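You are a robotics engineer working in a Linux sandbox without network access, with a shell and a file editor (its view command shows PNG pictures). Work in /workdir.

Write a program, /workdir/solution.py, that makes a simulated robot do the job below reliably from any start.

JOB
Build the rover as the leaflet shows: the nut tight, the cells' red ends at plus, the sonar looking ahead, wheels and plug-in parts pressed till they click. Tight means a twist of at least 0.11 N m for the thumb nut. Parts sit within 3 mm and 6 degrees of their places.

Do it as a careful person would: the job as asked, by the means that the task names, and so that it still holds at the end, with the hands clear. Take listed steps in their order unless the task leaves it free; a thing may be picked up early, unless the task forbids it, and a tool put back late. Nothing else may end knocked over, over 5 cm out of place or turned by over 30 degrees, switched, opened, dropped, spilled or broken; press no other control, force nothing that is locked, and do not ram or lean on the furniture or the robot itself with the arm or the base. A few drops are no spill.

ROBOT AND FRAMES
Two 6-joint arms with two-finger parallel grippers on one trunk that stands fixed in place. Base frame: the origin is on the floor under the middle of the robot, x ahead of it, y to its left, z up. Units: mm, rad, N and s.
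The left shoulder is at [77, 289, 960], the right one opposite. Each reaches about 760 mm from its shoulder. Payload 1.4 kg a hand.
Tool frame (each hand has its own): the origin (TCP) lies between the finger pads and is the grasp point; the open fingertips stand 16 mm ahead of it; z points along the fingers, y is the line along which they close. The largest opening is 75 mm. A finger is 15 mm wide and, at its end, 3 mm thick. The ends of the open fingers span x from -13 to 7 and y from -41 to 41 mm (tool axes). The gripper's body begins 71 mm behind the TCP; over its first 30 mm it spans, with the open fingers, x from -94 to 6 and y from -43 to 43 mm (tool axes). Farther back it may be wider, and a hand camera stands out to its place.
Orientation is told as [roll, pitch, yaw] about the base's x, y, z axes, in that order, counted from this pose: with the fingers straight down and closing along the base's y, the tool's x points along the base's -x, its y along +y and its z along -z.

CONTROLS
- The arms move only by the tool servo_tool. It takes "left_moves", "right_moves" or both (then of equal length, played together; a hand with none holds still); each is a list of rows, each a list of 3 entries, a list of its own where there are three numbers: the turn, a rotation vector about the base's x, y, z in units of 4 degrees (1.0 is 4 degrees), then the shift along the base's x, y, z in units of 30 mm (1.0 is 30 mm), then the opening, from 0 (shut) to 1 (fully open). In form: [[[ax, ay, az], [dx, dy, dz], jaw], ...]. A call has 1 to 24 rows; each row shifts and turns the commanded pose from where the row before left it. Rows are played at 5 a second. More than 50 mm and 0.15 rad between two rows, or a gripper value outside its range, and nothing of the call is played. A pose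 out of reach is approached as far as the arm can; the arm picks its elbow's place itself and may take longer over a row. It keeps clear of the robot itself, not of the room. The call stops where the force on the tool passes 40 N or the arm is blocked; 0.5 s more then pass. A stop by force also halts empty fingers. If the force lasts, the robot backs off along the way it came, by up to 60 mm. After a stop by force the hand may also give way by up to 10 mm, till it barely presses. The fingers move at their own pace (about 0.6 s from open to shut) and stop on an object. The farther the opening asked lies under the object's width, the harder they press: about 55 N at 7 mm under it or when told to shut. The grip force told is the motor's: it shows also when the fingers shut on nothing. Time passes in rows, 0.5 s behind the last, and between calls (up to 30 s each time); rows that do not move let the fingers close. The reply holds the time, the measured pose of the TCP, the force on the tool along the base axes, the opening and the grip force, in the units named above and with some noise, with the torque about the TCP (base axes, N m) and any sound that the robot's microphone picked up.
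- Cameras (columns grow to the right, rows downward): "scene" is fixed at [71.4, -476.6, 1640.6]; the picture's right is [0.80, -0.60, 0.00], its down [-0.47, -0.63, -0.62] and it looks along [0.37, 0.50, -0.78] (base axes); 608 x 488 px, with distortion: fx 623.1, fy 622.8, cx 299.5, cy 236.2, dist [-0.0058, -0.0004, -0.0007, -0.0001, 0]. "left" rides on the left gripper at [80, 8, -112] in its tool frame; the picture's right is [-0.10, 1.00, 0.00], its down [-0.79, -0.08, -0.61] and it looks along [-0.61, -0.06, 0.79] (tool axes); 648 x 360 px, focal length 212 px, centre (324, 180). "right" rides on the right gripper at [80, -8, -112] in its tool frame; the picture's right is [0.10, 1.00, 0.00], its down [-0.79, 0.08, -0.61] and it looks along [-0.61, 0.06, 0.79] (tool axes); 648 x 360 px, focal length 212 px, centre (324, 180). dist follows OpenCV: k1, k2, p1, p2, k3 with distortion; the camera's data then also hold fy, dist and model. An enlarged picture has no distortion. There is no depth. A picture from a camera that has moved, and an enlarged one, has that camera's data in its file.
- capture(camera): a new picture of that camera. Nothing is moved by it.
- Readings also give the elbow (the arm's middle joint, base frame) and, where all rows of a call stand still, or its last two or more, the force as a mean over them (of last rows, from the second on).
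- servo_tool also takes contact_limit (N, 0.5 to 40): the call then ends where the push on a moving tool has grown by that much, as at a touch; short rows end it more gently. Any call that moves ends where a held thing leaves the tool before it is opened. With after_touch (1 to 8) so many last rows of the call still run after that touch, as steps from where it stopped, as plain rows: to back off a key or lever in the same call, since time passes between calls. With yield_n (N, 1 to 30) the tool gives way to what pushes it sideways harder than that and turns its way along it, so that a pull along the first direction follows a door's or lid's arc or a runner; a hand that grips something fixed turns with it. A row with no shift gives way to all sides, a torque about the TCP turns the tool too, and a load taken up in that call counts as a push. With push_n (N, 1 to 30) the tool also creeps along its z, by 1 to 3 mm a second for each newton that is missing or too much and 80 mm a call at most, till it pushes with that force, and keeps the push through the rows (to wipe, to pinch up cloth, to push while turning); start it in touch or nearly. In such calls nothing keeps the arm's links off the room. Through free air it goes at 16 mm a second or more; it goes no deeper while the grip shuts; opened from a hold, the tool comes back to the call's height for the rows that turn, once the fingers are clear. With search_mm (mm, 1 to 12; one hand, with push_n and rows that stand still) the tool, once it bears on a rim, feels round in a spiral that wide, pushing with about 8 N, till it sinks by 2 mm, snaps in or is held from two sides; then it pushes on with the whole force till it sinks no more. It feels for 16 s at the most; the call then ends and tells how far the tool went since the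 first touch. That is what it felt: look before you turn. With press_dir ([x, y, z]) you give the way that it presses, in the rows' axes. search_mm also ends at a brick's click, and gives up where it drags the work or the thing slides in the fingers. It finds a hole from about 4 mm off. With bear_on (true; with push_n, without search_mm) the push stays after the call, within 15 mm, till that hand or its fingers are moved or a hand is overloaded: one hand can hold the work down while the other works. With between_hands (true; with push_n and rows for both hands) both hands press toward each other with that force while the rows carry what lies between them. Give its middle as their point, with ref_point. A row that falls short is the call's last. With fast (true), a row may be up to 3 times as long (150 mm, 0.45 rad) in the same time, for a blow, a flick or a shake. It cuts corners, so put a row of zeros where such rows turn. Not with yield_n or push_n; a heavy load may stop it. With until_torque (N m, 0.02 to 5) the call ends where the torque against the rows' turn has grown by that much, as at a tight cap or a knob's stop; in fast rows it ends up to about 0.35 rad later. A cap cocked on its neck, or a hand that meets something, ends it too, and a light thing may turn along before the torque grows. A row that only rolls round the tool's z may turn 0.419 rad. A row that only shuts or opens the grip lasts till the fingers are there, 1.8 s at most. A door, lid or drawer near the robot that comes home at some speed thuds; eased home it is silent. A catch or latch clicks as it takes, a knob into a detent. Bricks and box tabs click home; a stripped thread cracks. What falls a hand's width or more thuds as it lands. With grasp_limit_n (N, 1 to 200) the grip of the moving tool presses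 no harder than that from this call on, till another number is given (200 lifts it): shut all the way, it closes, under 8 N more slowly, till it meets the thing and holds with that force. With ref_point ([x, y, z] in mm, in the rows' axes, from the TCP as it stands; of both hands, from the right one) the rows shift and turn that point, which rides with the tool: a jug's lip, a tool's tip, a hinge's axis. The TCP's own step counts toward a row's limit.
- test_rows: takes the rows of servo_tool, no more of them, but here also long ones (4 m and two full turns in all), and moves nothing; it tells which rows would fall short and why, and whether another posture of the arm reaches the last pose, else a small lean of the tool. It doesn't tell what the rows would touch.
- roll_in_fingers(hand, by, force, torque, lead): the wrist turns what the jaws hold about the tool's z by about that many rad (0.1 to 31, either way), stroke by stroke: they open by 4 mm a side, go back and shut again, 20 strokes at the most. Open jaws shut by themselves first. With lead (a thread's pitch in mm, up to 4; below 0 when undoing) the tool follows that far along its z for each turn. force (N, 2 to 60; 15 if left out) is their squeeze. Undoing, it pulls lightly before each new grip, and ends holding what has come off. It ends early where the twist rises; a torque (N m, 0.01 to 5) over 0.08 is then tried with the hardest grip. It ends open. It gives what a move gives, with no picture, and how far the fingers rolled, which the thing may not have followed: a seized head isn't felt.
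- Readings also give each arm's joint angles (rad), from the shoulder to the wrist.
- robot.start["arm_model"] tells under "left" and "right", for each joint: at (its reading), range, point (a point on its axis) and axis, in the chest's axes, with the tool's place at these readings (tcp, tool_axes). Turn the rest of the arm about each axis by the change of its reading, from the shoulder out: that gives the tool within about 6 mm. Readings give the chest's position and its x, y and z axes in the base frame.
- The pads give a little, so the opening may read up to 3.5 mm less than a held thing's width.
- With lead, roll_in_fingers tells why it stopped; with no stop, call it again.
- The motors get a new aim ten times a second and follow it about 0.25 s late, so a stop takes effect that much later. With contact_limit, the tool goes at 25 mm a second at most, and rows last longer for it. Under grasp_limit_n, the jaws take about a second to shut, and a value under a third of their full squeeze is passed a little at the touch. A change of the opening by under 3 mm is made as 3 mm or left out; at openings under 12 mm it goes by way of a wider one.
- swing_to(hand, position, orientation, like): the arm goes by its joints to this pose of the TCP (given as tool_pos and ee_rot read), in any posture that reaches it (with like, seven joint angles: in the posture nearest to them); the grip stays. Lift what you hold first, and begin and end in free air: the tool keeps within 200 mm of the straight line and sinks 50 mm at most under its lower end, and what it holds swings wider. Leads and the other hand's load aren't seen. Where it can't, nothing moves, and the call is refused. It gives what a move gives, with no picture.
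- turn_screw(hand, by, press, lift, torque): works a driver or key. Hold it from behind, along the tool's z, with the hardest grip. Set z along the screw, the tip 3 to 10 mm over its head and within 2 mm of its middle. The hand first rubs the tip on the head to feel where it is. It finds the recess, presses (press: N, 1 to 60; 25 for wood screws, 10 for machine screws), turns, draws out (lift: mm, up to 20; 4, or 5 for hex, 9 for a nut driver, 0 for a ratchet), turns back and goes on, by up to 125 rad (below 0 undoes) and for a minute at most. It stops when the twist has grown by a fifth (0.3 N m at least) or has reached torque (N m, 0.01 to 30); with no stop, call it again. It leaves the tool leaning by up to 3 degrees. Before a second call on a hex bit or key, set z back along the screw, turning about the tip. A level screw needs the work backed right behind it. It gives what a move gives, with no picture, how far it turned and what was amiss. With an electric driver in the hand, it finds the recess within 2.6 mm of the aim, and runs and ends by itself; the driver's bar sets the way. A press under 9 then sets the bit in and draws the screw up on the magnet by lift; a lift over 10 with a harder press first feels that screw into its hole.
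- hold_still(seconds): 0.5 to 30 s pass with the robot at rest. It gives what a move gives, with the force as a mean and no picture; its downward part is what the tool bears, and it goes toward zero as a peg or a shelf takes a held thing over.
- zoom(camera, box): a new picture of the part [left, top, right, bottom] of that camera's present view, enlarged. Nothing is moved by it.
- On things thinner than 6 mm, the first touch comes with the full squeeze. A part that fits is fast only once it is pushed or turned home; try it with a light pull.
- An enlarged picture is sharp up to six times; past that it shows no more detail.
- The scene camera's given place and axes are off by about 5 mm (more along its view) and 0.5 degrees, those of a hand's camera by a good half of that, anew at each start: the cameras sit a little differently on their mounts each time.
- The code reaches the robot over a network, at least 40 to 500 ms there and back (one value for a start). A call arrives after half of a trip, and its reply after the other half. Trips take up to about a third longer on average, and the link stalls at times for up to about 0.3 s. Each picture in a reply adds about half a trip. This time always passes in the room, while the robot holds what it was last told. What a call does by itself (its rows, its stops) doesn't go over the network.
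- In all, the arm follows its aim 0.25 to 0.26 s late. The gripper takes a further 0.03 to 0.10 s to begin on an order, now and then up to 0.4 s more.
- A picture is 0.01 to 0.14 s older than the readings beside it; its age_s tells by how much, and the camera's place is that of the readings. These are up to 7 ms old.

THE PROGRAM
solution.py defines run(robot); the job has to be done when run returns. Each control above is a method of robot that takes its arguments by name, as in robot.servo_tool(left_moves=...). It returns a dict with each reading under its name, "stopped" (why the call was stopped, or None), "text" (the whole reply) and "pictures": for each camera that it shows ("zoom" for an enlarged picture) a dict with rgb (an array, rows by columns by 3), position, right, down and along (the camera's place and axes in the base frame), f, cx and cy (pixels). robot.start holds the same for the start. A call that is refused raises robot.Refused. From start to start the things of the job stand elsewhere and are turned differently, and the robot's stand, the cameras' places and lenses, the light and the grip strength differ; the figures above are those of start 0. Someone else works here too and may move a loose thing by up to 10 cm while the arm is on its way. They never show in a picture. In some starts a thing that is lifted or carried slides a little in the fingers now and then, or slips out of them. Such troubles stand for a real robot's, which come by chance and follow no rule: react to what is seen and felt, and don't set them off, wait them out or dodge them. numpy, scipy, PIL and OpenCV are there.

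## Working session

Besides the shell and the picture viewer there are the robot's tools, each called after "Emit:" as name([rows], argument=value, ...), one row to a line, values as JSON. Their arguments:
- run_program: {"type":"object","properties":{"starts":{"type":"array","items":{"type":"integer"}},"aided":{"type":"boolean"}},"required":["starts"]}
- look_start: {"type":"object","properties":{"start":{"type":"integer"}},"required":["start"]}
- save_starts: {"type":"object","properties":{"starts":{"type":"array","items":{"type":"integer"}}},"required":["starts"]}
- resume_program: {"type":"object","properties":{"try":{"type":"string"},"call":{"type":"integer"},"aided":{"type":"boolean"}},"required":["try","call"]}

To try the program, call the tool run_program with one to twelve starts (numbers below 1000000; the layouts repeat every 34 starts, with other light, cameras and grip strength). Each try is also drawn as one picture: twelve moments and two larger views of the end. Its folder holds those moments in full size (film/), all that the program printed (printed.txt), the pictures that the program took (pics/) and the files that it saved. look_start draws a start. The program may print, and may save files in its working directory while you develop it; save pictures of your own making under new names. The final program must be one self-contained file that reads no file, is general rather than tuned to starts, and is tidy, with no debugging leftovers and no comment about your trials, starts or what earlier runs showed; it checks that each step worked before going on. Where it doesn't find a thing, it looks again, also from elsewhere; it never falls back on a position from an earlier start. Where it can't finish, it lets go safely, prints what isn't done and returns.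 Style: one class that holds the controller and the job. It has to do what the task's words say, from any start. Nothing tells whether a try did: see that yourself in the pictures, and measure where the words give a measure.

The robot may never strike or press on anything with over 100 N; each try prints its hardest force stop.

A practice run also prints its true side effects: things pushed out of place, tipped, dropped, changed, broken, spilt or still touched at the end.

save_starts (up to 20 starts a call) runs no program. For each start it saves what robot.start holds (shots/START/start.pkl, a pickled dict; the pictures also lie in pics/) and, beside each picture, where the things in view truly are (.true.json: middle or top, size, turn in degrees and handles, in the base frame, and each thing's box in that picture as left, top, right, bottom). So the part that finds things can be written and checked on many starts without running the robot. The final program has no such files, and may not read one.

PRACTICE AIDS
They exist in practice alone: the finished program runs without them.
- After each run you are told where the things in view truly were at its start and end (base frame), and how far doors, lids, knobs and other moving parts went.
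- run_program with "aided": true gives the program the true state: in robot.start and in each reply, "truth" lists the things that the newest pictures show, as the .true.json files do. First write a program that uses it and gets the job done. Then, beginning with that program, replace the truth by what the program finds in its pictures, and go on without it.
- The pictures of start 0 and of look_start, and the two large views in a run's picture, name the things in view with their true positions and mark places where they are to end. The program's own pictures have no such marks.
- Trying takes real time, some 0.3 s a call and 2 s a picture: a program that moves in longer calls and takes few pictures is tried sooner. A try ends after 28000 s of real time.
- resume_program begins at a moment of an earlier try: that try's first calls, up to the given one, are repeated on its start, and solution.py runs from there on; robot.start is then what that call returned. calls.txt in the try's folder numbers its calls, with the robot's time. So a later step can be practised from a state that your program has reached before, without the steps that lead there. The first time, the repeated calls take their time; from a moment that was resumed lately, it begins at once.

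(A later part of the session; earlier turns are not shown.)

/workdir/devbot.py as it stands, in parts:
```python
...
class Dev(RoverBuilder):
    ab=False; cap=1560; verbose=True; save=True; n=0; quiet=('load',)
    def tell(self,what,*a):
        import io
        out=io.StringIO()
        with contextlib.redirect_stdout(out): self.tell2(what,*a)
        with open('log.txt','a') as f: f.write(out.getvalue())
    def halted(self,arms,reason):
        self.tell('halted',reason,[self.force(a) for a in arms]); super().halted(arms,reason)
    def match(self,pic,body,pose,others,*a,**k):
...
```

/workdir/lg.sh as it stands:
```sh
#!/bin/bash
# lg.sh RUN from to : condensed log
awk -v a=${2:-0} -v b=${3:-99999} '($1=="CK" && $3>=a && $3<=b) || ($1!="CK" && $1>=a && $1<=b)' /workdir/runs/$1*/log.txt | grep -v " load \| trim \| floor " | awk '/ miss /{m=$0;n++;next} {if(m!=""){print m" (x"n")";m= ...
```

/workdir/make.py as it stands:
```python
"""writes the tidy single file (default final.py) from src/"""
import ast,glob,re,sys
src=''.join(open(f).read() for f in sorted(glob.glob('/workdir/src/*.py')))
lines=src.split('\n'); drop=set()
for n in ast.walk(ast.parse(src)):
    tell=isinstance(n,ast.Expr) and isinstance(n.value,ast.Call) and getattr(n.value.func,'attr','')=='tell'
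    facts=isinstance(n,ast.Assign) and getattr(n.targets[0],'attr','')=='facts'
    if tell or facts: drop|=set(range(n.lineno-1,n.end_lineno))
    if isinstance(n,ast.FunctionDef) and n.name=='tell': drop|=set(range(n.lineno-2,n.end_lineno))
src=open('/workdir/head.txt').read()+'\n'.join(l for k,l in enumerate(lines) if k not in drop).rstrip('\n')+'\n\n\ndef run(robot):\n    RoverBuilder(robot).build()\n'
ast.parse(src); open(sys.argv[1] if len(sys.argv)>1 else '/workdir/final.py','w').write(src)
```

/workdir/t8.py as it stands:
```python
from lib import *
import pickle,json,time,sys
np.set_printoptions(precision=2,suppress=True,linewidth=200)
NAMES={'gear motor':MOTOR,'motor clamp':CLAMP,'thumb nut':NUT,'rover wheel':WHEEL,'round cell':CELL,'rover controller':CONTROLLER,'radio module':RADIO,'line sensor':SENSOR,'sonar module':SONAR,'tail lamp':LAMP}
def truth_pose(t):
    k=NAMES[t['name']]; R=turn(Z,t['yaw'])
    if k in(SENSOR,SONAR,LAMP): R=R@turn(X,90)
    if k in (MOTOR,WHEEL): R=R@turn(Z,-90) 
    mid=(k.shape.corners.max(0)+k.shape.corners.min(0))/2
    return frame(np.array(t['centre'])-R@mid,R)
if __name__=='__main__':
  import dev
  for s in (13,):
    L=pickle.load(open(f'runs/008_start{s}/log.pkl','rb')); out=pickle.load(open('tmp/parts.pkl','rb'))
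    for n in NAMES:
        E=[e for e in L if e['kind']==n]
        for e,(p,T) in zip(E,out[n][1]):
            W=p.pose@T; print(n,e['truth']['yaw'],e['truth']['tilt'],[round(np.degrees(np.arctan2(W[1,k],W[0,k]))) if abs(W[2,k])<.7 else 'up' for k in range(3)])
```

Emit:
resume_program(try="072_start81", call=856)

```text
start 81: the program ran to its end; ended at 1562 s after 86 calls; force stops 0; side effects: none; picture: runs/073_start81/film.png
truly, at the start (base frame, mm): rover chassis middle [383.0, -10.0, 766.0], turned -90.0 degrees; gear motor middle [365.0, 206.0, 750.0], turned -78.0 degrees; gear motor middle [273.0, -162.0, 750.0], turned -106.0 degrees; motor clamp middle [306.0, 298.0, 746.0], turned -66.0 degrees; rover wheel middle [499.0, 259.0, 768.0], turned 179.0 degrees; round cell middle [456.0, 220.0, 755.0], turned -91.0 degrees; line sensor middle [353.0, -149.0, 747.0], turned -5.0 degrees; rover wheel middle [497.0, 179.0, 768.0], turned 179.0 degrees; round cell middle [416.0, 221.0, 755.0], turned -91.0 degrees; line sensor middle [503.0, -251.0, 747.0], turned -3.0 degrees; thumb nut middle [512.0, 105.0, 747.0], turned 53.0 degrees; rover controller middle [413.0, 81.0, 748.0], turned -90.0 degrees; radio module middle [215.0, -73.0, 748.0], turned -67.0 degrees; sonar module middle [405.0, -157.0, 750.0], turned 74.0 degrees; tail lamp middle [477.0, -151.0, 748.0], turned 95.0 degrees; small propeller middle [255.0, 595.0, 746.0], turned -86.0 degrees
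truly, at the end (base frame, mm): rover chassis middle [368.0, -62.0, 766.0], turned -90.0 degrees; gear motor middle [437.0, -27.0, 762.0], turned -89.0 degrees; gear motor middle [437.0, -97.0, 762.0], turned -103.0 degrees; motor clamp middle [437.0, -62.0, 774.0], turned -90.0 degrees; rover wheel middle [438.0, -122.0, 762.0], turned -180.0 degrees; round cell middle [388.0, -62.0, 761.0], turned -90.0 degrees; line sensor middle [326.0, 207.0, 753.0], turned -120.0 degrees; rover wheel middle [437.0, -2.0, 762.0], turned 0.0 degrees; round cell middle [346.0, -62.0, 762.0], turned -89.0 degrees; line sensor middle [503.0, -251.0, 747.0], turned -3.0 degrees; thumb nut middle [438.0, -62.0, 788.0], turned 101.0 degrees; rover controller middle [303.0, -43.0, 760.0], turned -90.0 degrees; radio module middle [303.0, -94.0, 760.0], turned -90.0 degrees; sonar module middle [328.0, 114.0, 750.0], turned -180.0 degrees; tail lamp middle [452.0, -318.0, 748.0], turned 90.0 degrees; wheel rest middle [463.0, 219.0, 747.0], turned -91.0 degrees
from /workdir/runs/072_start81/ck_856_1408.6.pkl 1408.6
Setback (mount the radio): the radio could not be taken where it lay, and has been slid.
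 "/workdir/lib.py", line 985, in follow
    self.send([(arm, self.commands(arm, path))], still)
    ~~~~~~~~~^^^^^^^^^^^^^^^^^^^^^^^^^^^^^^^^^^^^^^^^^^ "/workdir/lib.py", line 918, in send
    self.note(self.robot.servo_tool(**moves, **options))
    ~~~~~~~~~^^^^^^^^^^^^^^^^^^^^^^^^^^^^^^^^^^^^^^^^^^^ "/workdir/devbot.py", line 31, in note
    if reply['clock']>self.cap: raise TimeoutError('cap')
                                ^^^^^^^^^^^^^^^^^^^^^^^^^
TimeoutError: cap
```

```bash
cd /workdir && sed -i 's/cap=1560/cap=4200/' devbot.py; ls runs/073_start81 | grep -v "^v\|^ck\|^m"; tail -3 runs/073_start81/calls.txt | cut -c1-300; ./lg.sh 073 | head -30; python3 make.py; awk 'length>130' final.py | wc -l; awk 'length>130 {print FNR": "length}' final.py | tr '\n' ' '; wc -l final.py; du -sh runs; df -h /workdir | tail -1
```

```text
calls.txt
film
film.png
log.txt
pics
printed.txt
solution.py
texts.txt
trace.pkl
940 1556.9 s servo_tool
941 1557.8 s swing_to
942 1561.8 s servo_tool
CK 856 1409 mount the radio
1412.4 part radio 0.72 430 [-1.3 -2.5 -2.2 -0.1 0.3 -0. ] sw -0.02
1412.4 ends [41. 0.]
1425.9 part radio 0.87 422 [1.2 1.6 -0.1 0.1 -0. 0.2] sw -0.03
1425.9 slide radio left [215. -78. 758.] [36. 135. 0.] [-0.47 -0.17 -0.87]
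1443.2 setback the radio could not be taken where it lay, and has been slid
1443.2 recover
CK 874 1451 find the radio
1456.1 clue radio 0.69 [248. 52. 750.] [-0. 0. 1.]
CK 879 1456 mount the radio
1461.8 part radio 0.90 280 [0.1 -1. -0.1 0.1 -0. -0.1] sw 0.02
1461.8 ends [50.3 0. ]
1461.8 plan radio left SEAT [0. 0.] 24.0
1466.1 part radio 0.86 406 [0.4 -0.3 -0.4 0. 0. 0. ] sw -0.06
1471.5 part radio 0.72 406 [-0. 0.3 0.4 0.3 0. -0.2] sw -0.07
1473.7 grip 24.0 23.1 [-0.8 0. -0. 0. 0. -0. ]
1485.9 miss [0.9 0.1 1.3 -0.2 -0.1 -0.1] (x3)
1491.8 heard snap
1491.8 miss [-0.2 0. -4.9 -0.2 1.3 -0.4] (x1)
1491.8 force [1. -0.7 6.2] [367.61 -69.24]
CK 908 1500 mount the line sensor
1504.7 part line sensor 0.82 362 [-3.5 -2.1 -1.9 -0. 0.1 -0.2] sw 0.01
1504.7 ends [12.2 0. ]
1504.7 plan line sensor right [327. 201.] [39. 51.] 14.0
1518.3 part line sensor 0.89 290 [2.1 -0.2 -0.2 -0.1 -0. 0.1] sw 0.01
1523.6 part line sensor 0.77 294 [0.1 0.5 0. 0.1 0. 0.2] sw -0.02
1525.9 grip 14.0 13.3 [-1.1 0. 1.3 -0. 0.3 0. ]
1548.9 part line sensor 0.86 362 [-0.2 0. -0.4 0.2 0.1 0.2] sw -0.02
1548.9 plan line sensor left SEAT [0. 0.] 14.0
16
363: 131 818: 135 978: 139 1338: 135 1365: 134 1404: 133 1432: 137 1460: 136 1476: 131 1536: 131 1730: 132 1735: 131 2044: 134 2160: 134 2166: 131 2256: 136 2517 final.py
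26G	runs
/dev/vda        252G   28G   54G  34% /
```

```bash
cd /workdir && cat src/d_vision.py src/d_wtints.py
```

```text
# ---------------------------------------------------------------- pictures


def picture(data):
    axes = square(np.array([data["right"], data["down"], data["along"]]).T)
    return SimpleNamespace(rgb=data["rgb"].astype(np.float32), f=data["f"], middle=np.array([data["cx"], data["cy"]]),
                           size=np.array(data["rgb"].shape[1::-1]), pose=frame(data["position"], axes))


def pixels(pic, points):
    """Where points, given in the camera's axes, lie in the picture."""
    return pic.middle + pic.f * points[..., :2] / np.maximum(points[..., 2:], 1.0)


def rays_at(pic, uv):
    flat = (np.asarray(uv, float) - pic.middle) / pic.f
    return unit(np.concatenate([flat, np.ones_like(flat[..., :1])], axis=-1))


def colours_at(image, uv):
    at = (uv - 0.5).astype(np.float32)
    return cv2.remap(image, at[..., 0], at[..., 1], cv2.INTER_LINEAR, borderMode=cv2.BORDER_REPLICATE)


def within(pic, uv, margin):
    return np.all((uv > margin) & (uv < pic.size - margin), axis=-1)


def agreement(pic, pose, points, colours):
    """How well the picture shows known colours at points of a thing with this pose, from -1 to 1."""
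    shown = colours_at(pic.rgb, pixels(pic, carry(inverse(pic.pose) @ pose, points[None])))
    return np.corrcoef(shown.ravel(), colours.ravel())[0, 1]


def edges_seen(pic, body, pose, others=(), most=700):
    """Points on the edges that the camera sees, with the paints on both sides. Poses are in the camera's axes."""
    points = carry(pose, body.points)
    rays = unit(points)
    left, right = body.left @ pose[:3, :3].T, body.right @ pose[:3, :3].T
    facing = np.c_[np.sum(left * rays, axis=1), np.sum(right * rays, axis=1)] < 0
    crease = facing.all(axis=1) & (np.sum(left * right, axis=1) < 0.85)
    keep = np.flatnonzero(((facing[:, 0] != facing[:, 1]) | crease) & (points[:, 2] > 20)
                          & within(pic, pixels(pic, points), 4))
    keep = keep[np.linspace(0, len(keep) - 1, min(len(keep), 3 * most)).astype(int)]
    points, rays, tangents = points[keep], rays[keep], body.tangents[keep] @ pose[:3, :3].T
    across = unit(np.cross(tangents, rays))
    across *= np.sign(np.sum(across * (left + right)[keep], axis=1))[:, None]
    distance = np.linalg.norm(points, axis=1)
    aside = across * np.maximum(0.3, 1.2 * distance / pic.f)[:, None]
    depth, paint = cast([(body, pose), *others], np.zeros(3),
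                        unit(np.vstack([points + 0.02 * across, points - aside, points + aside])))
    depth, (_, inner, outer) = depth.reshape(3, -1), paint.reshape(3, -1)
    crease = crease[keep]
    good = (depth[0] > distance - 0.5) & (inner == body.paint[keep]) & (depth[1] > distance - 3)
    good &= (inner != PAINT["unsure"]) & (outer != PAINT["unsure"]) & (depth[2] > distance - 3)
    plain = np.abs(PALETTE[inner] - PALETTE[outer]).max(axis=1) < 30
    good &= ~plain | (inner == PAINT["steel"]) | (crease & (inner != PAINT["rim"]))
    good = np.flatnonzero(good)
    good = good[np.linspace(0, len(good) - 1, min(len(good), most)).astype(int)]
    uv = pixels(pic, points[good])
    along = unit(pixels(pic, points[good] + 0.1 * tangents[good]) - uv)
    normals = along[:, ::-1] * (1, -1)
    normals *= np.sign(np.sum(normals * (pixels(pic, points[good] + 0.1 * across[good]) - uv), axis=1))[:, None]
    metal = (inner == PAINT["steel"]) | (inner == PAINT["gold"])
    loose = plain | (inner == PAINT["steel"]) | (outer == PAINT["steel"]) | ((inner == PAINT["cream"]) & (outer == PAINT["table"]))
    return SimpleNamespace(points=body.points[keep][good], normals=normals, inner=inner[good], outer=outer[good],
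                           loose=loose[good], crease=(crease & plain & ~metal)[good])


TONES = np.array([[0.25, 0.25, 0.25], [1.0, -1.0, 0.0], [0.45, 0.45, -0.9]])


def edge_strengths(pic, edges, uv, reach):
    """How much the picture, at whole pixel steps across each edge, changes as that edge's paints would have it."""
    steps = np.arange(-reach - 3, reach + 4)
    along = edges.normals[:, ::-1] * (1, -1)
    line = uv[:, None] + steps[None, :, None] * edges.normals[:, None]
    profile = sum(colours_at(pic.rgb, line + k * along[:, None]) for k in (-2, -1, 0, 1, 2)) / 5
    rise = (profile[:, 4:] + profile[:, 3:-1] - profile[:, 1:-3] - profile[:, :-4]) / 2
    level = (profile[:, 4:] + profile[:, :-4]).mean(axis=2) / 2 + 25
    change = rise @ TONES.T
    wanted = unit((PALETTE[edges.outer] - PALETTE[edges.inner]) @ TONES.T)
    size = np.linalg.norm(change, axis=2)
    agree = np.einsum("ijk,ik->ij", change, wanted)
    raw = np.where(edges.loose[:, None], size, np.maximum(agree, 0) ** 2 / (size + 1e-6))
    return raw, raw / level


def edge_offsets(pic, edges, uv, reach):
    """How many pixels outward each edge is found, and how sure that is."""
    raw, strength = edge_strengths(pic, edges, uv, reach)
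    steps = np.arange(-reach, reach + 1)
    peak = (raw[:, 1:-1] >= raw[:, :-2]) & (raw[:, 1:-1] > raw[:, 2:])
    sure = 1 - np.exp(-(strength[:, 1:-1] / 0.15) ** 2)
    merit = peak * np.sqrt(strength[:, 1:-1]) * sure * np.exp(-0.7 * (steps / reach) ** 2)
    best, rows = merit.argmax(axis=1), np.arange(len(uv))
    before, top, after = (raw[rows, best + k] for k in range(3))
    fine = np.clip(0.5 * (after - before) / (2 * top - before - after + 1e-6), -0.5, 0.5)
    return steps[best] + fine, (peak * sure)[rows, best]


def slopes(pic, edges, pose):
    """Pixels that each edge moves outward for each component of a nudge of the pose."""
    points = carry(pose, edges.points)
    pull = np.c_[edges.normals, -np.sum(edges.normals * points[:, :2], axis=1) / points[:, 2]] * pic.f / points[:, 2:]
    return np.c_[pull, np.cross(points - pose[:3, 3], pull)]


def spread(mm, degrees, axes=np.eye(3)):
    """The weight of a guess that is good to so many mm along, and degrees about, the given axes."""
    both = np.kron(np.eye(2), axes)
    return both @ np.diag(np.r_[np.broadcast_to(mm, 3), np.radians(np.broadcast_to(degrees, 3))] ** -2.0) @ both.T


def fit(pic, body, pose, others=(), guess=None, weight=spread(20, 10), reaches=(3, 2, 1.2, 0.7, 0.5, 0.4)):
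    """Lay a shape's edges on those of the picture, seeking them within the reaches (mm) in turn.

    The outline may show a little swollen or shrunk, so a small thing's size tells little of how far away it is.
    """
    guess, prior = pose if guess is None else guess, block_diag(weight, 0.15 ** -2)
    result = SimpleNamespace(pose=pose, score=0.0, count=0, weight=weight, metal=0.0, swell=0.0)
    for reach_mm in reaches:
        edges = edges_seen(pic, body, pose, others)
        if len(edges.points) < 12:
            return result
        scale = pic.f / np.median(carry(pose, edges.points)[:, 2])
        reach, outline = max(2, round(reach_mm * scale)), ~edges.crease
        uv = pixels(pic, carry(pose, edges.points))
        offsets, sure = edge_offsets(pic, edges, uv, reach)
        sure = sure * np.where(outline, 1, 0.4 * (reach_mm < 1))
        rows, step, back = np.c_[slopes(pic, edges, pose), scale * outline], np.zeros(7), np.r_[gap(pose, guess), 0]
        for width in (reach, reach / 2, reach / 3, max(0.6, reach / 5)):
            weights = sure / (1 + ((offsets - rows @ step) / width) ** 2) ** 2
            trust = min(1, 60 / len(rows)) / max(0.5, reach / 5) ** 2
            normal = trust * (rows.T * weights) @ rows
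            step = np.linalg.solve(normal + prior, trust * rows.T @ (weights * offsets) + prior @ back)
        pose = nudged(pose, step[:6])
    matched = sure * np.exp(-0.5 * ((offsets - rows @ step) / max(1.0, 0.2 * scale)) ** 2)
    weight = normal[:6, :6] - np.outer(normal[6, :6], normal[6, :6]) / (normal + prior)[6, 6]
    return SimpleNamespace(pose=pose, score=matched[outline].sum() / (outline.sum() + 5), count=len(rows), weight=weight,
                           metal=np.sum((matched - 0.4)[edges.inner == PAINT["steel"]]), swell=step[6])


def slide(pic, body, pose, others=(), reach_mm=15, blur_mm=0.7):
    """Shift a shape across the line of sight to where its outline meets the most edges; gives the pose and a mark."""
    edges = edges_seen(pic, body, pose, others, most=160)
    use = ~edges.crease
    if use.sum() < 10:
        return pose, 0.0
    points = carry(pose, edges.points[use])
    scale = pic.f / np.median(points[:, 2])
    shrink = max(1, round(blur_mm * scale))
    cache = pic.__dict__.setdefault("slopes", {})
    if shrink not in cache:
        small = cv2.GaussianBlur(pic.rgb, (0, 0), 0.8 * shrink)[shrink // 2::shrink, shrink // 2::shrink]
        level = small.mean(axis=2, keepdims=True) + 25
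        cache[shrink] = [cv2.Sobel(small, -1, *way) / 4 @ TONES.T.astype(np.float32) / level for way in ((1, 0), (0, 1))]
    by_x, by_y = cache[shrink]
    n = max(1, round(reach_mm * scale / shrink))
    by_x, by_y = (np.pad(g, ((n, n + 1), (n, n + 1), (0, 0))) for g in (by_x, by_y))
    wanted = unit((PALETTE[edges.outer] - PALETTE[edges.inner]) @ TONES.T).astype(np.float32)
    total = np.zeros((2 * n + 1, 2 * n + 1), np.float32)
    cells = (pixels(pic, points) / shrink).astype(int)
    for (u, v), (nx, ny), tone, loose in zip(cells, edges.normals[use], wanted[use], edges.loose[use]):
        window = np.s_[v:v + 2 * n + 1, u:u + 2 * n + 1]
        change = float(nx) * by_x[window] + float(ny) * by_y[window]
        size = np.sqrt(np.einsum("ijk,ijk->ij", change, change))
        value = 0.7 * size if loose else np.maximum(change @ tone, 0) ** 2 / (size + 1e-6)
        total += value / (value + 0.15)
    v, u = np.unravel_index(total.argmax(), total.shape)
    middle = points.mean(axis=0)
    ray = rays_at(pic, pixels(pic, middle) + (np.array([u, v]) - n) * shrink)
    swing = Rotation.from_rotvec(np.cross(unit(middle), ray)).as_matrix()
    return frame(axes=swing) @ pose, total.max() / (len(cells) + 5)



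# How each paint differs from the table in red over green and yellow over blue, the leeway, and its range of brightness.
TINTS = {
    "table": (0.0, 0.0, 0.06, -1.1, 0.5), "wood": (0.27, 0.32, 0.13, -1.2, 0.4), "black": (0.11, -0.06, 0.09, -4, -0.6),
    "cream": (0.13, -0.02, 0.085, -0.6, 1), "gold": (0.35, 1.0, 0.42, -1.3, 1), "red": (1.05, 0.45, 0.42, -2, 1),
    "orange": (0.85, 1.05, 0.4, -1.5, 1), "green": (-0.55, 0.1, 0.28, -2, 1), "blue": (-0.38, -0.72, 0.3, -1.6, 1),
    "sky": (-0.72, -1.0, 0.36, -1.8, 1), "purple": (0.26, -0.5, 0.23, -1.6, 1),
}


def tints(pic):
    """Red over green, yellow over blue, and brightness, as logarithms."""
    level = np.log(cv2.GaussianBlur(pic.rgb, (0, 0), 1.0) + 6)
    return level @ np.float32([[1, 0.5, 1 / 3], [-1, 0.5, 1 / 3], [0, -1, 1 / 3]])


def commonest_tint(samples, start):
    for radius in (0.09, 0.06, 0.04, 0.04):
        near = samples[np.linalg.norm(samples[:, :2] - start[:2], axis=1) < radius]
        start = np.median(near, axis=0) if len(near) > 50 else start
    return start


def painted(pic, paint):
    """Which pixels have a paint's colour."""
    if not hasattr(pic, "tints"):
        pic.tints = tints(pic)
        pic.tints -= commonest_tint(pic.tints[::4, ::4].reshape(-1, 3), pic.arm.table_tint).astype(np.float32)
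    red, yellow, leeway, dark, bright = TINTS[paint]
    level = pic.tints[..., 2]
    return (np.hypot(pic.tints[..., 0] - red, pic.tints[..., 1] - yellow) < leeway) & (level > dark) & (level < bright)


def on_plane(pic, uv, height):
    """Where the rays through pixels meet a level plane."""
    rays = rays_at(pic, uv) @ pic.pose[:3, :3].T
    return pic.pose[:3, 3] + rays * (height - pic.pose[2, 3]) / np.minimum(rays[..., 2:], -1e-3)


def blobs(pic, mask, height, bridge_mm):
    """The patches of a mask, largest first, each as its points on a level plane and the area that it shows in mm²."""
    n = 2 * round(bridge_mm * pic.f / (pic.pose[2, 3] - height) / 2) + 1
    mask = cv2.morphologyEx(mask.astype(np.uint8), cv2.MORPH_OPEN, np.ones((2, 2), np.uint8))
    _, labels, stats, _ = cv2.connectedComponentsWithStats(cv2.morphologyEx(mask, cv2.MORPH_CLOSE, np.ones((n, n), np.uint8)))
    found = []
    for k in 1 + np.flatnonzero(stats[1:, cv2.CC_STAT_AREA] >= 10):
        uv = np.argwhere(labels == k)[:, ::-1] + 0.5
        points = on_plane(pic, uv, height)
        depth = carry(inverse(pic.pose), points)[:, 2]
        found.append((points, np.sum((depth / pic.f) ** 2 * rays_at(pic, uv)[:, 2])))
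    return sorted(found, key=lambda blob: -blob[1])
```

```bash
cd /workdir && awk 'length>120' final.py | wc -l; awk 'length>120 {print length": "$0}' final.py
```

```text
79
121:     rims = socket((-20, MIDDLE), 44.6, 28.6, 5) + socket((31, MIDDLE), 18.6, 24.6, 5) + socket((0, FRONT), 36.6, 12.6, 6)
125:                            round_about=round_about, travel=travel or rim, bite=bite, push=push, likeness=likeness, lean=lean)
127:      (lathe([(15.45, -8.2), (15.45, 8.2)], axis=0), "cream"), (lathe([(2.3, -8.25), (2.3, 8.25)], axis=0, sides=16), "black")],
122:        for profile, paint in (([(6.7, -14.5), (7.4, -13.8), (7.4, -6)], "steel"), ([(5.8, -14.55), (5.8, -7)], "black"))],
126:         back, outer = (np.interp(-z, (-15.6, 11, 44, 60), values) for values in ((-6.6, -26.5, -50, -94), (2.9, 7.6, 21, 26)))
122:         return [(x, s * (opening / 2 + y), z) for x in np.linspace(back, 5.5, count) for y in (0, outer) for s in (-1, 1)]
131:     loose = plain | (inner == PAINT["steel"]) | (outer == PAINT["steel"]) | ((inner == PAINT["cream"]) & (outer == PAINT["table"]))
121:     return SimpleNamespace(pose=pose, score=matched[outline].sum() / (outline.sum() + 5), count=len(rows), weight=weight,
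121:         cache[shrink] = [cv2.Sobel(small, -1, *way) / 4 @ TONES.T.astype(np.float32) / level for way in ((1, 0), (0, 1))]
126:     _, labels, stats, _ = cv2.connectedComponentsWithStats(cv2.morphologyEx(mask, cv2.MORPH_CLOSE, np.ones((n, n), np.uint8)))
127:     limbs = [joints[..., k, :] * (1 - share) + joints[..., k + 1, :] * share for k in (1, 2) for share in (0.25, 0.5, 0.75, 1)]
123:     return np.delete(np.linalg.norm(np.maximum(0, centres - PLATFORM), axis=-1) - radii, np.s_[9:15], axis=-1).min(axis=-1)
135:             arm.joint_slots, arm.mount_slots, arm.base_slots = (np.s_[30 * k + a:30 * k + b] for a, b in ((0, 18), (18, 24), (24, 30)))
129:         """The true joint angles for tool poses, and how many rad they keep from the joints' ends, full stretch and the platform.
127:                           clearance(arm.as_read, commands, other.as_read, np.array([self.motors(other), self.command(other)])))
121:         sizes = np.maximum(np.linalg.norm(steps[..., :3], axis=-1) / 48, np.linalg.norm(steps[..., 3:], axis=-1) / 0.145)
128:             moves = {arm.side + "_moves": [[(s[3:] / np.radians(4)).tolist(), (s[:3] / 30).tolist(), arm.opening / FULL_OPENING]
127:         fixed = [arm for arm in self.arms if arm.opening < self.width(arm) - 3 and (not arm.load or arm.load.seat is not None)]
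124:             self.note(self.robot.servo_tool(**{arm.side + "_moves": [[[0, 0, 0], [0, 0, 0], arm.opening / FULL_OPENING]] * 4
139:                 lead = np.where(arm.trend > 0, FRICTION[1], FRICTION[0]) - self.bend(arm, at - self.learnt[arm.joint_slots][:6], arm.trend)
124:             if (np.linalg.norm([miss[:3] - free @ miss[:3], free @ miss[:3], miss[3:]], axis=1) < (mm, along, 0.035)).all():
125:                            clearance(arm, path, other, self.joints(other)[None]) - 12, off_platform(arm, path) - 12], axis=0)
125:             steps, reach = self.feasible(arm, np.array([shifted(links(arm, angles)[0], mm * Z) for mm in range(0, 101, 20)]))
121:         """For postures, the hardest push at a point that can be given for a moment, and the hardest that can be kept up.
121:         The robot takes itself for blocked where a joint lags too far, or where the tool still does at the end of a call.
121:             tries = [slide(pic, body, inverse(pic.pose) @ nudged(pose, np.r_[0, 0, 0, np.radians(by) * Z]), others, seek,
125:         axes = Rotation.from_euler("ZYX", draw((-180, -50, -20), (180, 50, 20), (count, 3)), degrees=True).as_matrix() @ DOWN
125:         """Bring a camera to where it sees a target from the way, of those it can, that has the most merit; gives the arm."""
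135:             taken.append(angles[np.argmax(np.minimum(novelty, 1.2) + 9 * steep - 0.2 * np.abs(angles - self.joints(arm)).max(axis=1))])
123:                  for points, area in blobs(pic, (yellow > shade) & (red > 0.05) & (red < 0.5), self.table() + DECK, 16)[:5]
134:         for middle, (first, second), degrees in sorted(boxes, key=lambda box: np.abs(np.log(np.sort(box[1]) / (100, 245))).sum())[:3]:
127:                 tries.append((*slide(pic, kind.shape, inverse(pic.pose) @ pose, others, 0.4 * kind.size.max() + 6, 1.0), pose))
130:                 fits.append(self.match(pic, kind.shape, pose, others, *((5, 12) if leaning else ((10, 10, 2.5), (0.7, 0.7, 12)))))
133:         return max(good or fits, key=lambda seen: seen.score + (len(good) > 1 < len(ups)) * 2.5 * self.colour_share(pic, kind, seen))
137:                 places.append(np.r_[place[:2], self.table() + BOARD * (wood[v, u].sum() > table[v, u].sum() / (1 + 2 * (kind is CELL)))])
130:         """Note a part that is found. A wheel's faces look the same, so a lost one is taken to have turned or tipped the least."""
124:         wheels, cells = ([part for part in self.parts if part.kind is kind and part.seat is None] for kind in (WHEEL, CELL))
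136:                 if kind not in self.missing() or any(np.linalg.norm(self.pose_of(part)[:2, 3] - place[:2]) < 12 for part in self.parts):
125:                 for ups, leaning in ((kind.rests, False), (kind.rests[:2], True)) if any_way else ((kind.rests[:1], False),):
123:         """The pixels of the chassis that show no deck where it should be bare, or a kind's colour where nothing has it."""
131:         deck, other = (cv2.resize(cv2.erode(mask.astype(np.uint8), np.ones((3, 3))), pic.size, interpolation=cv2.INTER_NEAREST) > 0
129:                 known[shown] |= cv2.morphologyEx(painted(pic, paint).astype(np.uint8), cv2.MORPH_OPEN, np.ones((5, 5)))[v, u] > 0
123:         self.board |= joined(board, [part.pose[:3, 3] for part in self.parts if part.floor == BOARD and part.seat is None])
131:         width = cv2.distanceTransform((behind & ~self.bare & ~(self.board & self.wood)).astype(np.uint8), cv2.DIST_L2, 3) * CELL_MM
128:                       - 0.1 * np.linalg.norm(places - self.chassis[:2, 3], axis=-1) - 1.5 * np.maximum(0, 280 - places[..., 0]))
130:         barred = np.isinf(self.costs(arm, np.array([shifted(tool, lane + 4 * Z) for lane in lanes.reshape(-1, 3)]), 0, obstacles))
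121:         for hold, arm in itertools.product(holds(kind, upward(starts[0]), upward(goals[0]), seated, seating), self.arms):
123:             for stops in itertools.product(*[dict.fromkeys(usual + [tuple(upward(start))]), usual, usual, usual][:length]):
122:             excess += [2 * (axle.min(axis=1) - 448), axle.max(axis=1) - 630, lever - 390, 4 * bool(stiff) * (lever - 350),
125:         goals = np.array([self.chassis] + [frame((x, y, self.chassis[2, 3]), axes) for axes in (turn(Z, a) for a in headings)
132:             if (turns[k] > 2 and not self.stiff_parts()) or not self.bare[cells_of(carry(goals[k], np.vstack([deck, hubs])))].all():
128:             path = [nudged(self.chassis, gap(self.chassis, goals[k]) * share) for share in np.linspace(0, 1, counts[k] + 1)[1:]]
129:             in_way = overlap(local, (72 if rolls or self.stiff_parts() else 60, 132)).any(axis=0) | overlap(local[-1], (66, 136))
131:             in_way = in_way * (k > 0) | overlap(local[-1] - (0, AXLE), (125, 36)) & late | overlap(local[-1] - (0, AXLE), (75, 14))
128:             stamp(zone, SimpleNamespace(bodies=[block((136 if self.on_wheels() or self.stiff_parts() else 112, 256, 2))]), pose)
122:             options.append((cost + 20 * np.mean(rooms < 0.1) + 4 * np.mean(np.maximum(0, 0.4 - rooms)), arm, hold, rooms))
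123:         depth, hidden = (cast([thing], np.zeros(3), rays)[0] for thing in ((part.kind.shape, local), self.scenery(pic)[0]))
122:         part.taken, part.skin = part.held, (carry(inverse(local), points), colours_at(pic.rgb, pixels(pic, points[None])))
122:         """Put a load down on the table much as it is held; from a little higher if the fingers reach too far under it."""
125:         """Stand a wheel on the table before its shaft, line it up by the wrist, and sweep it on by the arm's first joint."""
134:         rise, fall = np.linspace(start, peak, int(abs(peak - start) / 4) + 2)[1:], np.linspace(peak, end, 4)[1:] if end < peak else []
122:         self.send([(push.arm, push.base + np.clip(forces[:, None] * (push.per_newton + sways @ push.sway), -LEADS, LEADS))
124:         Pushing down, it sways sideways and twists. Pushing along the level, it rocks as the mirror image of the other hand.
130:         sways = np.eye(6)[[0, 1, 5]] if way[2] < -0.5 else np.pad(60 * np.array([np.cross(Z, way), way[1] * Z]), ((0, 1), (3, 0)))
123:         return SimpleNamespace(arm=arm, base=self.motors(arm), per_newton=self.pushing(arm, angles, point, way), most=most,
125:         seen.seated = seen.shown and np.linalg.norm(np.cross(miss[:3], inward)) < 3.5 and -4 < part.proud < kind.travel - 1.5
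134:             braces, brace_costs = self.bracing(other, carry(self.chassis, [(-20, MIDDLE, DECK), (0, FRONT, DECK + 6)]), obstacles, 18)
131:                 total = costs[stroke].max() + brace_costs + np.where(room > 25, np.maximum(0, 70 - room) / 15, np.inf) + 24 / count
126:         A light grip slips before the thread can come to harm. A firm one goes in small steps, and ends once the nut is tight.
122:         self.follow(arm, solve(arm, np.array([shifted(self.chassis @ pose, 2 * Z) for pose in poses[:done][::-1]]))[0], 2)
121:         """For each arm, the wheel on its side and the tool's pose in that wheel's frame from which the two push hardest.
130:                           for lean in (turn(X, a) for a in range(-30, 31, 10)) for tilt in range(30, 60, 5) for spin in (0, 180)])
136:         gaps = np.array([[clearance(self.arms[1], rights, self.arms[0], left[None]) for left in lefts] for lefts, rights in zip(*aims)])
125:         grips, clicked_before, fast, parted = self.plan_squeeze(wheels), any(wheel.has_clicked for wheel in wheels), False, 0
127:             if not fast and hardest > 33 - 2 * self.tries and (self.tries > 1 or not all(wheel.ends_told for wheel in wheels)):
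130:         self.together([self.straight(arm, shifted(self.tool(arm), 25 * way + 10 * Z), 6) for arm, way in zip(self.arms, outward)])
129:             self.unseat(wheel, self.pose_of(wheel) @ frame(parted * X, turn(Z, 180 * ("pop" not in self.heard))), "has come off")
129:                 return f"mount the {kind.name}", functools.partial(self.mount_part, min(loose, key=lambda part: part.pose[0, 3]))
125:         """Work through the leaflet. After a setback the step is tried anew, with the chassis put right if it fails again."""
```

```bash
cd /workdir && for f in runs/072*/log.txt runs/071*/log.txt; do echo -n "${f:5:12} "; grep " twist " $f | awk '{printf "%s%s/%s ", ($3=="True"?"F":""), $5, $4}' | awk '{n=NF; s=""; for(i=(n>7?n-6:1);i<=n;i++) s=s" "$i; print n":"s}'; done; grep -h " heard " runs/07*/log.txt | awk '{$1="";print}' | sort | uniq -c
```

```text
072_start70/ 15: 0.05/15 0.05/15 F0.11/15 F0.08/15 F0.06/15 F0.08/15 F0.26/10
072_start71/ 37: F0.06/6 F0.05/6 F0.06/6 F0.07/6 F0.06/6 F0.06/6 F0.3/5
072_start72/ 15: 0.07/15 0.03/15 0.01/15 F0.1/15 F0.08/15 F0.08/15 F0.29/10
072_start74/ 15: 0.02/15 0.03/15 F0.07/15 F0.07/15 F0.1/15 F0.08/15 F0.31/11
072_start75/ 15: 0.03/15 0.07/15 0.02/15 0.01/15 F0.07/15 F0.07/15 F0.26/10
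072_start76/ 15: 0.04/15 0.02/15 F0.08/15 0.04/15 F0.08/15 F0.1/15 F0.29/10
072_start77/ 15: 0.04/15 0.03/15 0.05/15 F0.07/15 F0.08/15 F0.08/15 F0.3/9
072_start78/ 15: 0/15 0.06/15 F0.1/15 F0.06/15 F0.1/15 F0.06/15 F0.32/11
072_start81/ 15: 0.03/15 0.04/15 F0.09/15 F0.07/15 F0.07/15 F0.08/15 F0.28/10
072_start83/ 25: F0.05/9 F0.08/9 F0.08/9 F0.07/9 F0.05/9 F0.07/9 F0.26/5
072_start85/ 15: 0/15 0.07/15 0.04/15 F0.07/15 F0.06/15 F0.09/15 F0.26/10
072_start99/ 15: 0.04/15 0.05/15 0.04/15 F0.07/15 F0.07/15 F0.08/15 F0.25/10
071_start27/ 15: 0.02/15 F0.07/15 F0.08/15 F0.09/15 F0.05/15 F0.07/15 F0.26/9
071_start28/ 15: F0.07/15 F0.08/15 F0.09/15 F0.06/15 F0.07/15 F0.07/15 F0.28/10
071_start32/ 15: 0.06/15 0.01/15 F0.08/15 F0.08/15 F0.08/15 F0.08/15 F0.26/9
071_start33/ 15: 0.06/15 0/15 F0.06/15 F0.08/15 F0.08/15 F0.09/15 F0.25/10
071_start34/ 15: 0.05/15 F0.07/15 F0.08/15 F0.06/15 F0.07/15 F0.08/15 F0.31/10
071_start35/ 15: 0.06/15 0.05/15 0.03/15 0.03/15 F0.06/15 F0.08/15 F0.27/9
071_start36/ 15: 0.01/15 0.02/15 F0.1/15 F0.06/15 F0.07/15 F0.07/15 F0.25/10
071_start39/ 15: 0.06/15 0.03/15 F0.07/15 F0.07/15 F0.06/15 F0.09/15 F0.25/9
071_start45/ 15: 0.03/15 0.01/15 0.05/15 F0.07/15 F0.07/15 F0.08/15 F0.25/9
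071_start56/ 15: 0.05/15 F0.07/15 F0.08/15 F0.07/15 F0.07/15 F0.08/15 F0.27/9
071_start59/ 15: 0.02/15 F0.07/15 F0.08/15 F0.06/15 F0.1/15 F0.07/15 F0.28/9
071_start63/ 15: 0/15 0.04/15 F0.08/15 F0.08/15 F0.07/15 F0.06/15 F0.25/9
    325  heard snap
     12  heard snap, snap
```

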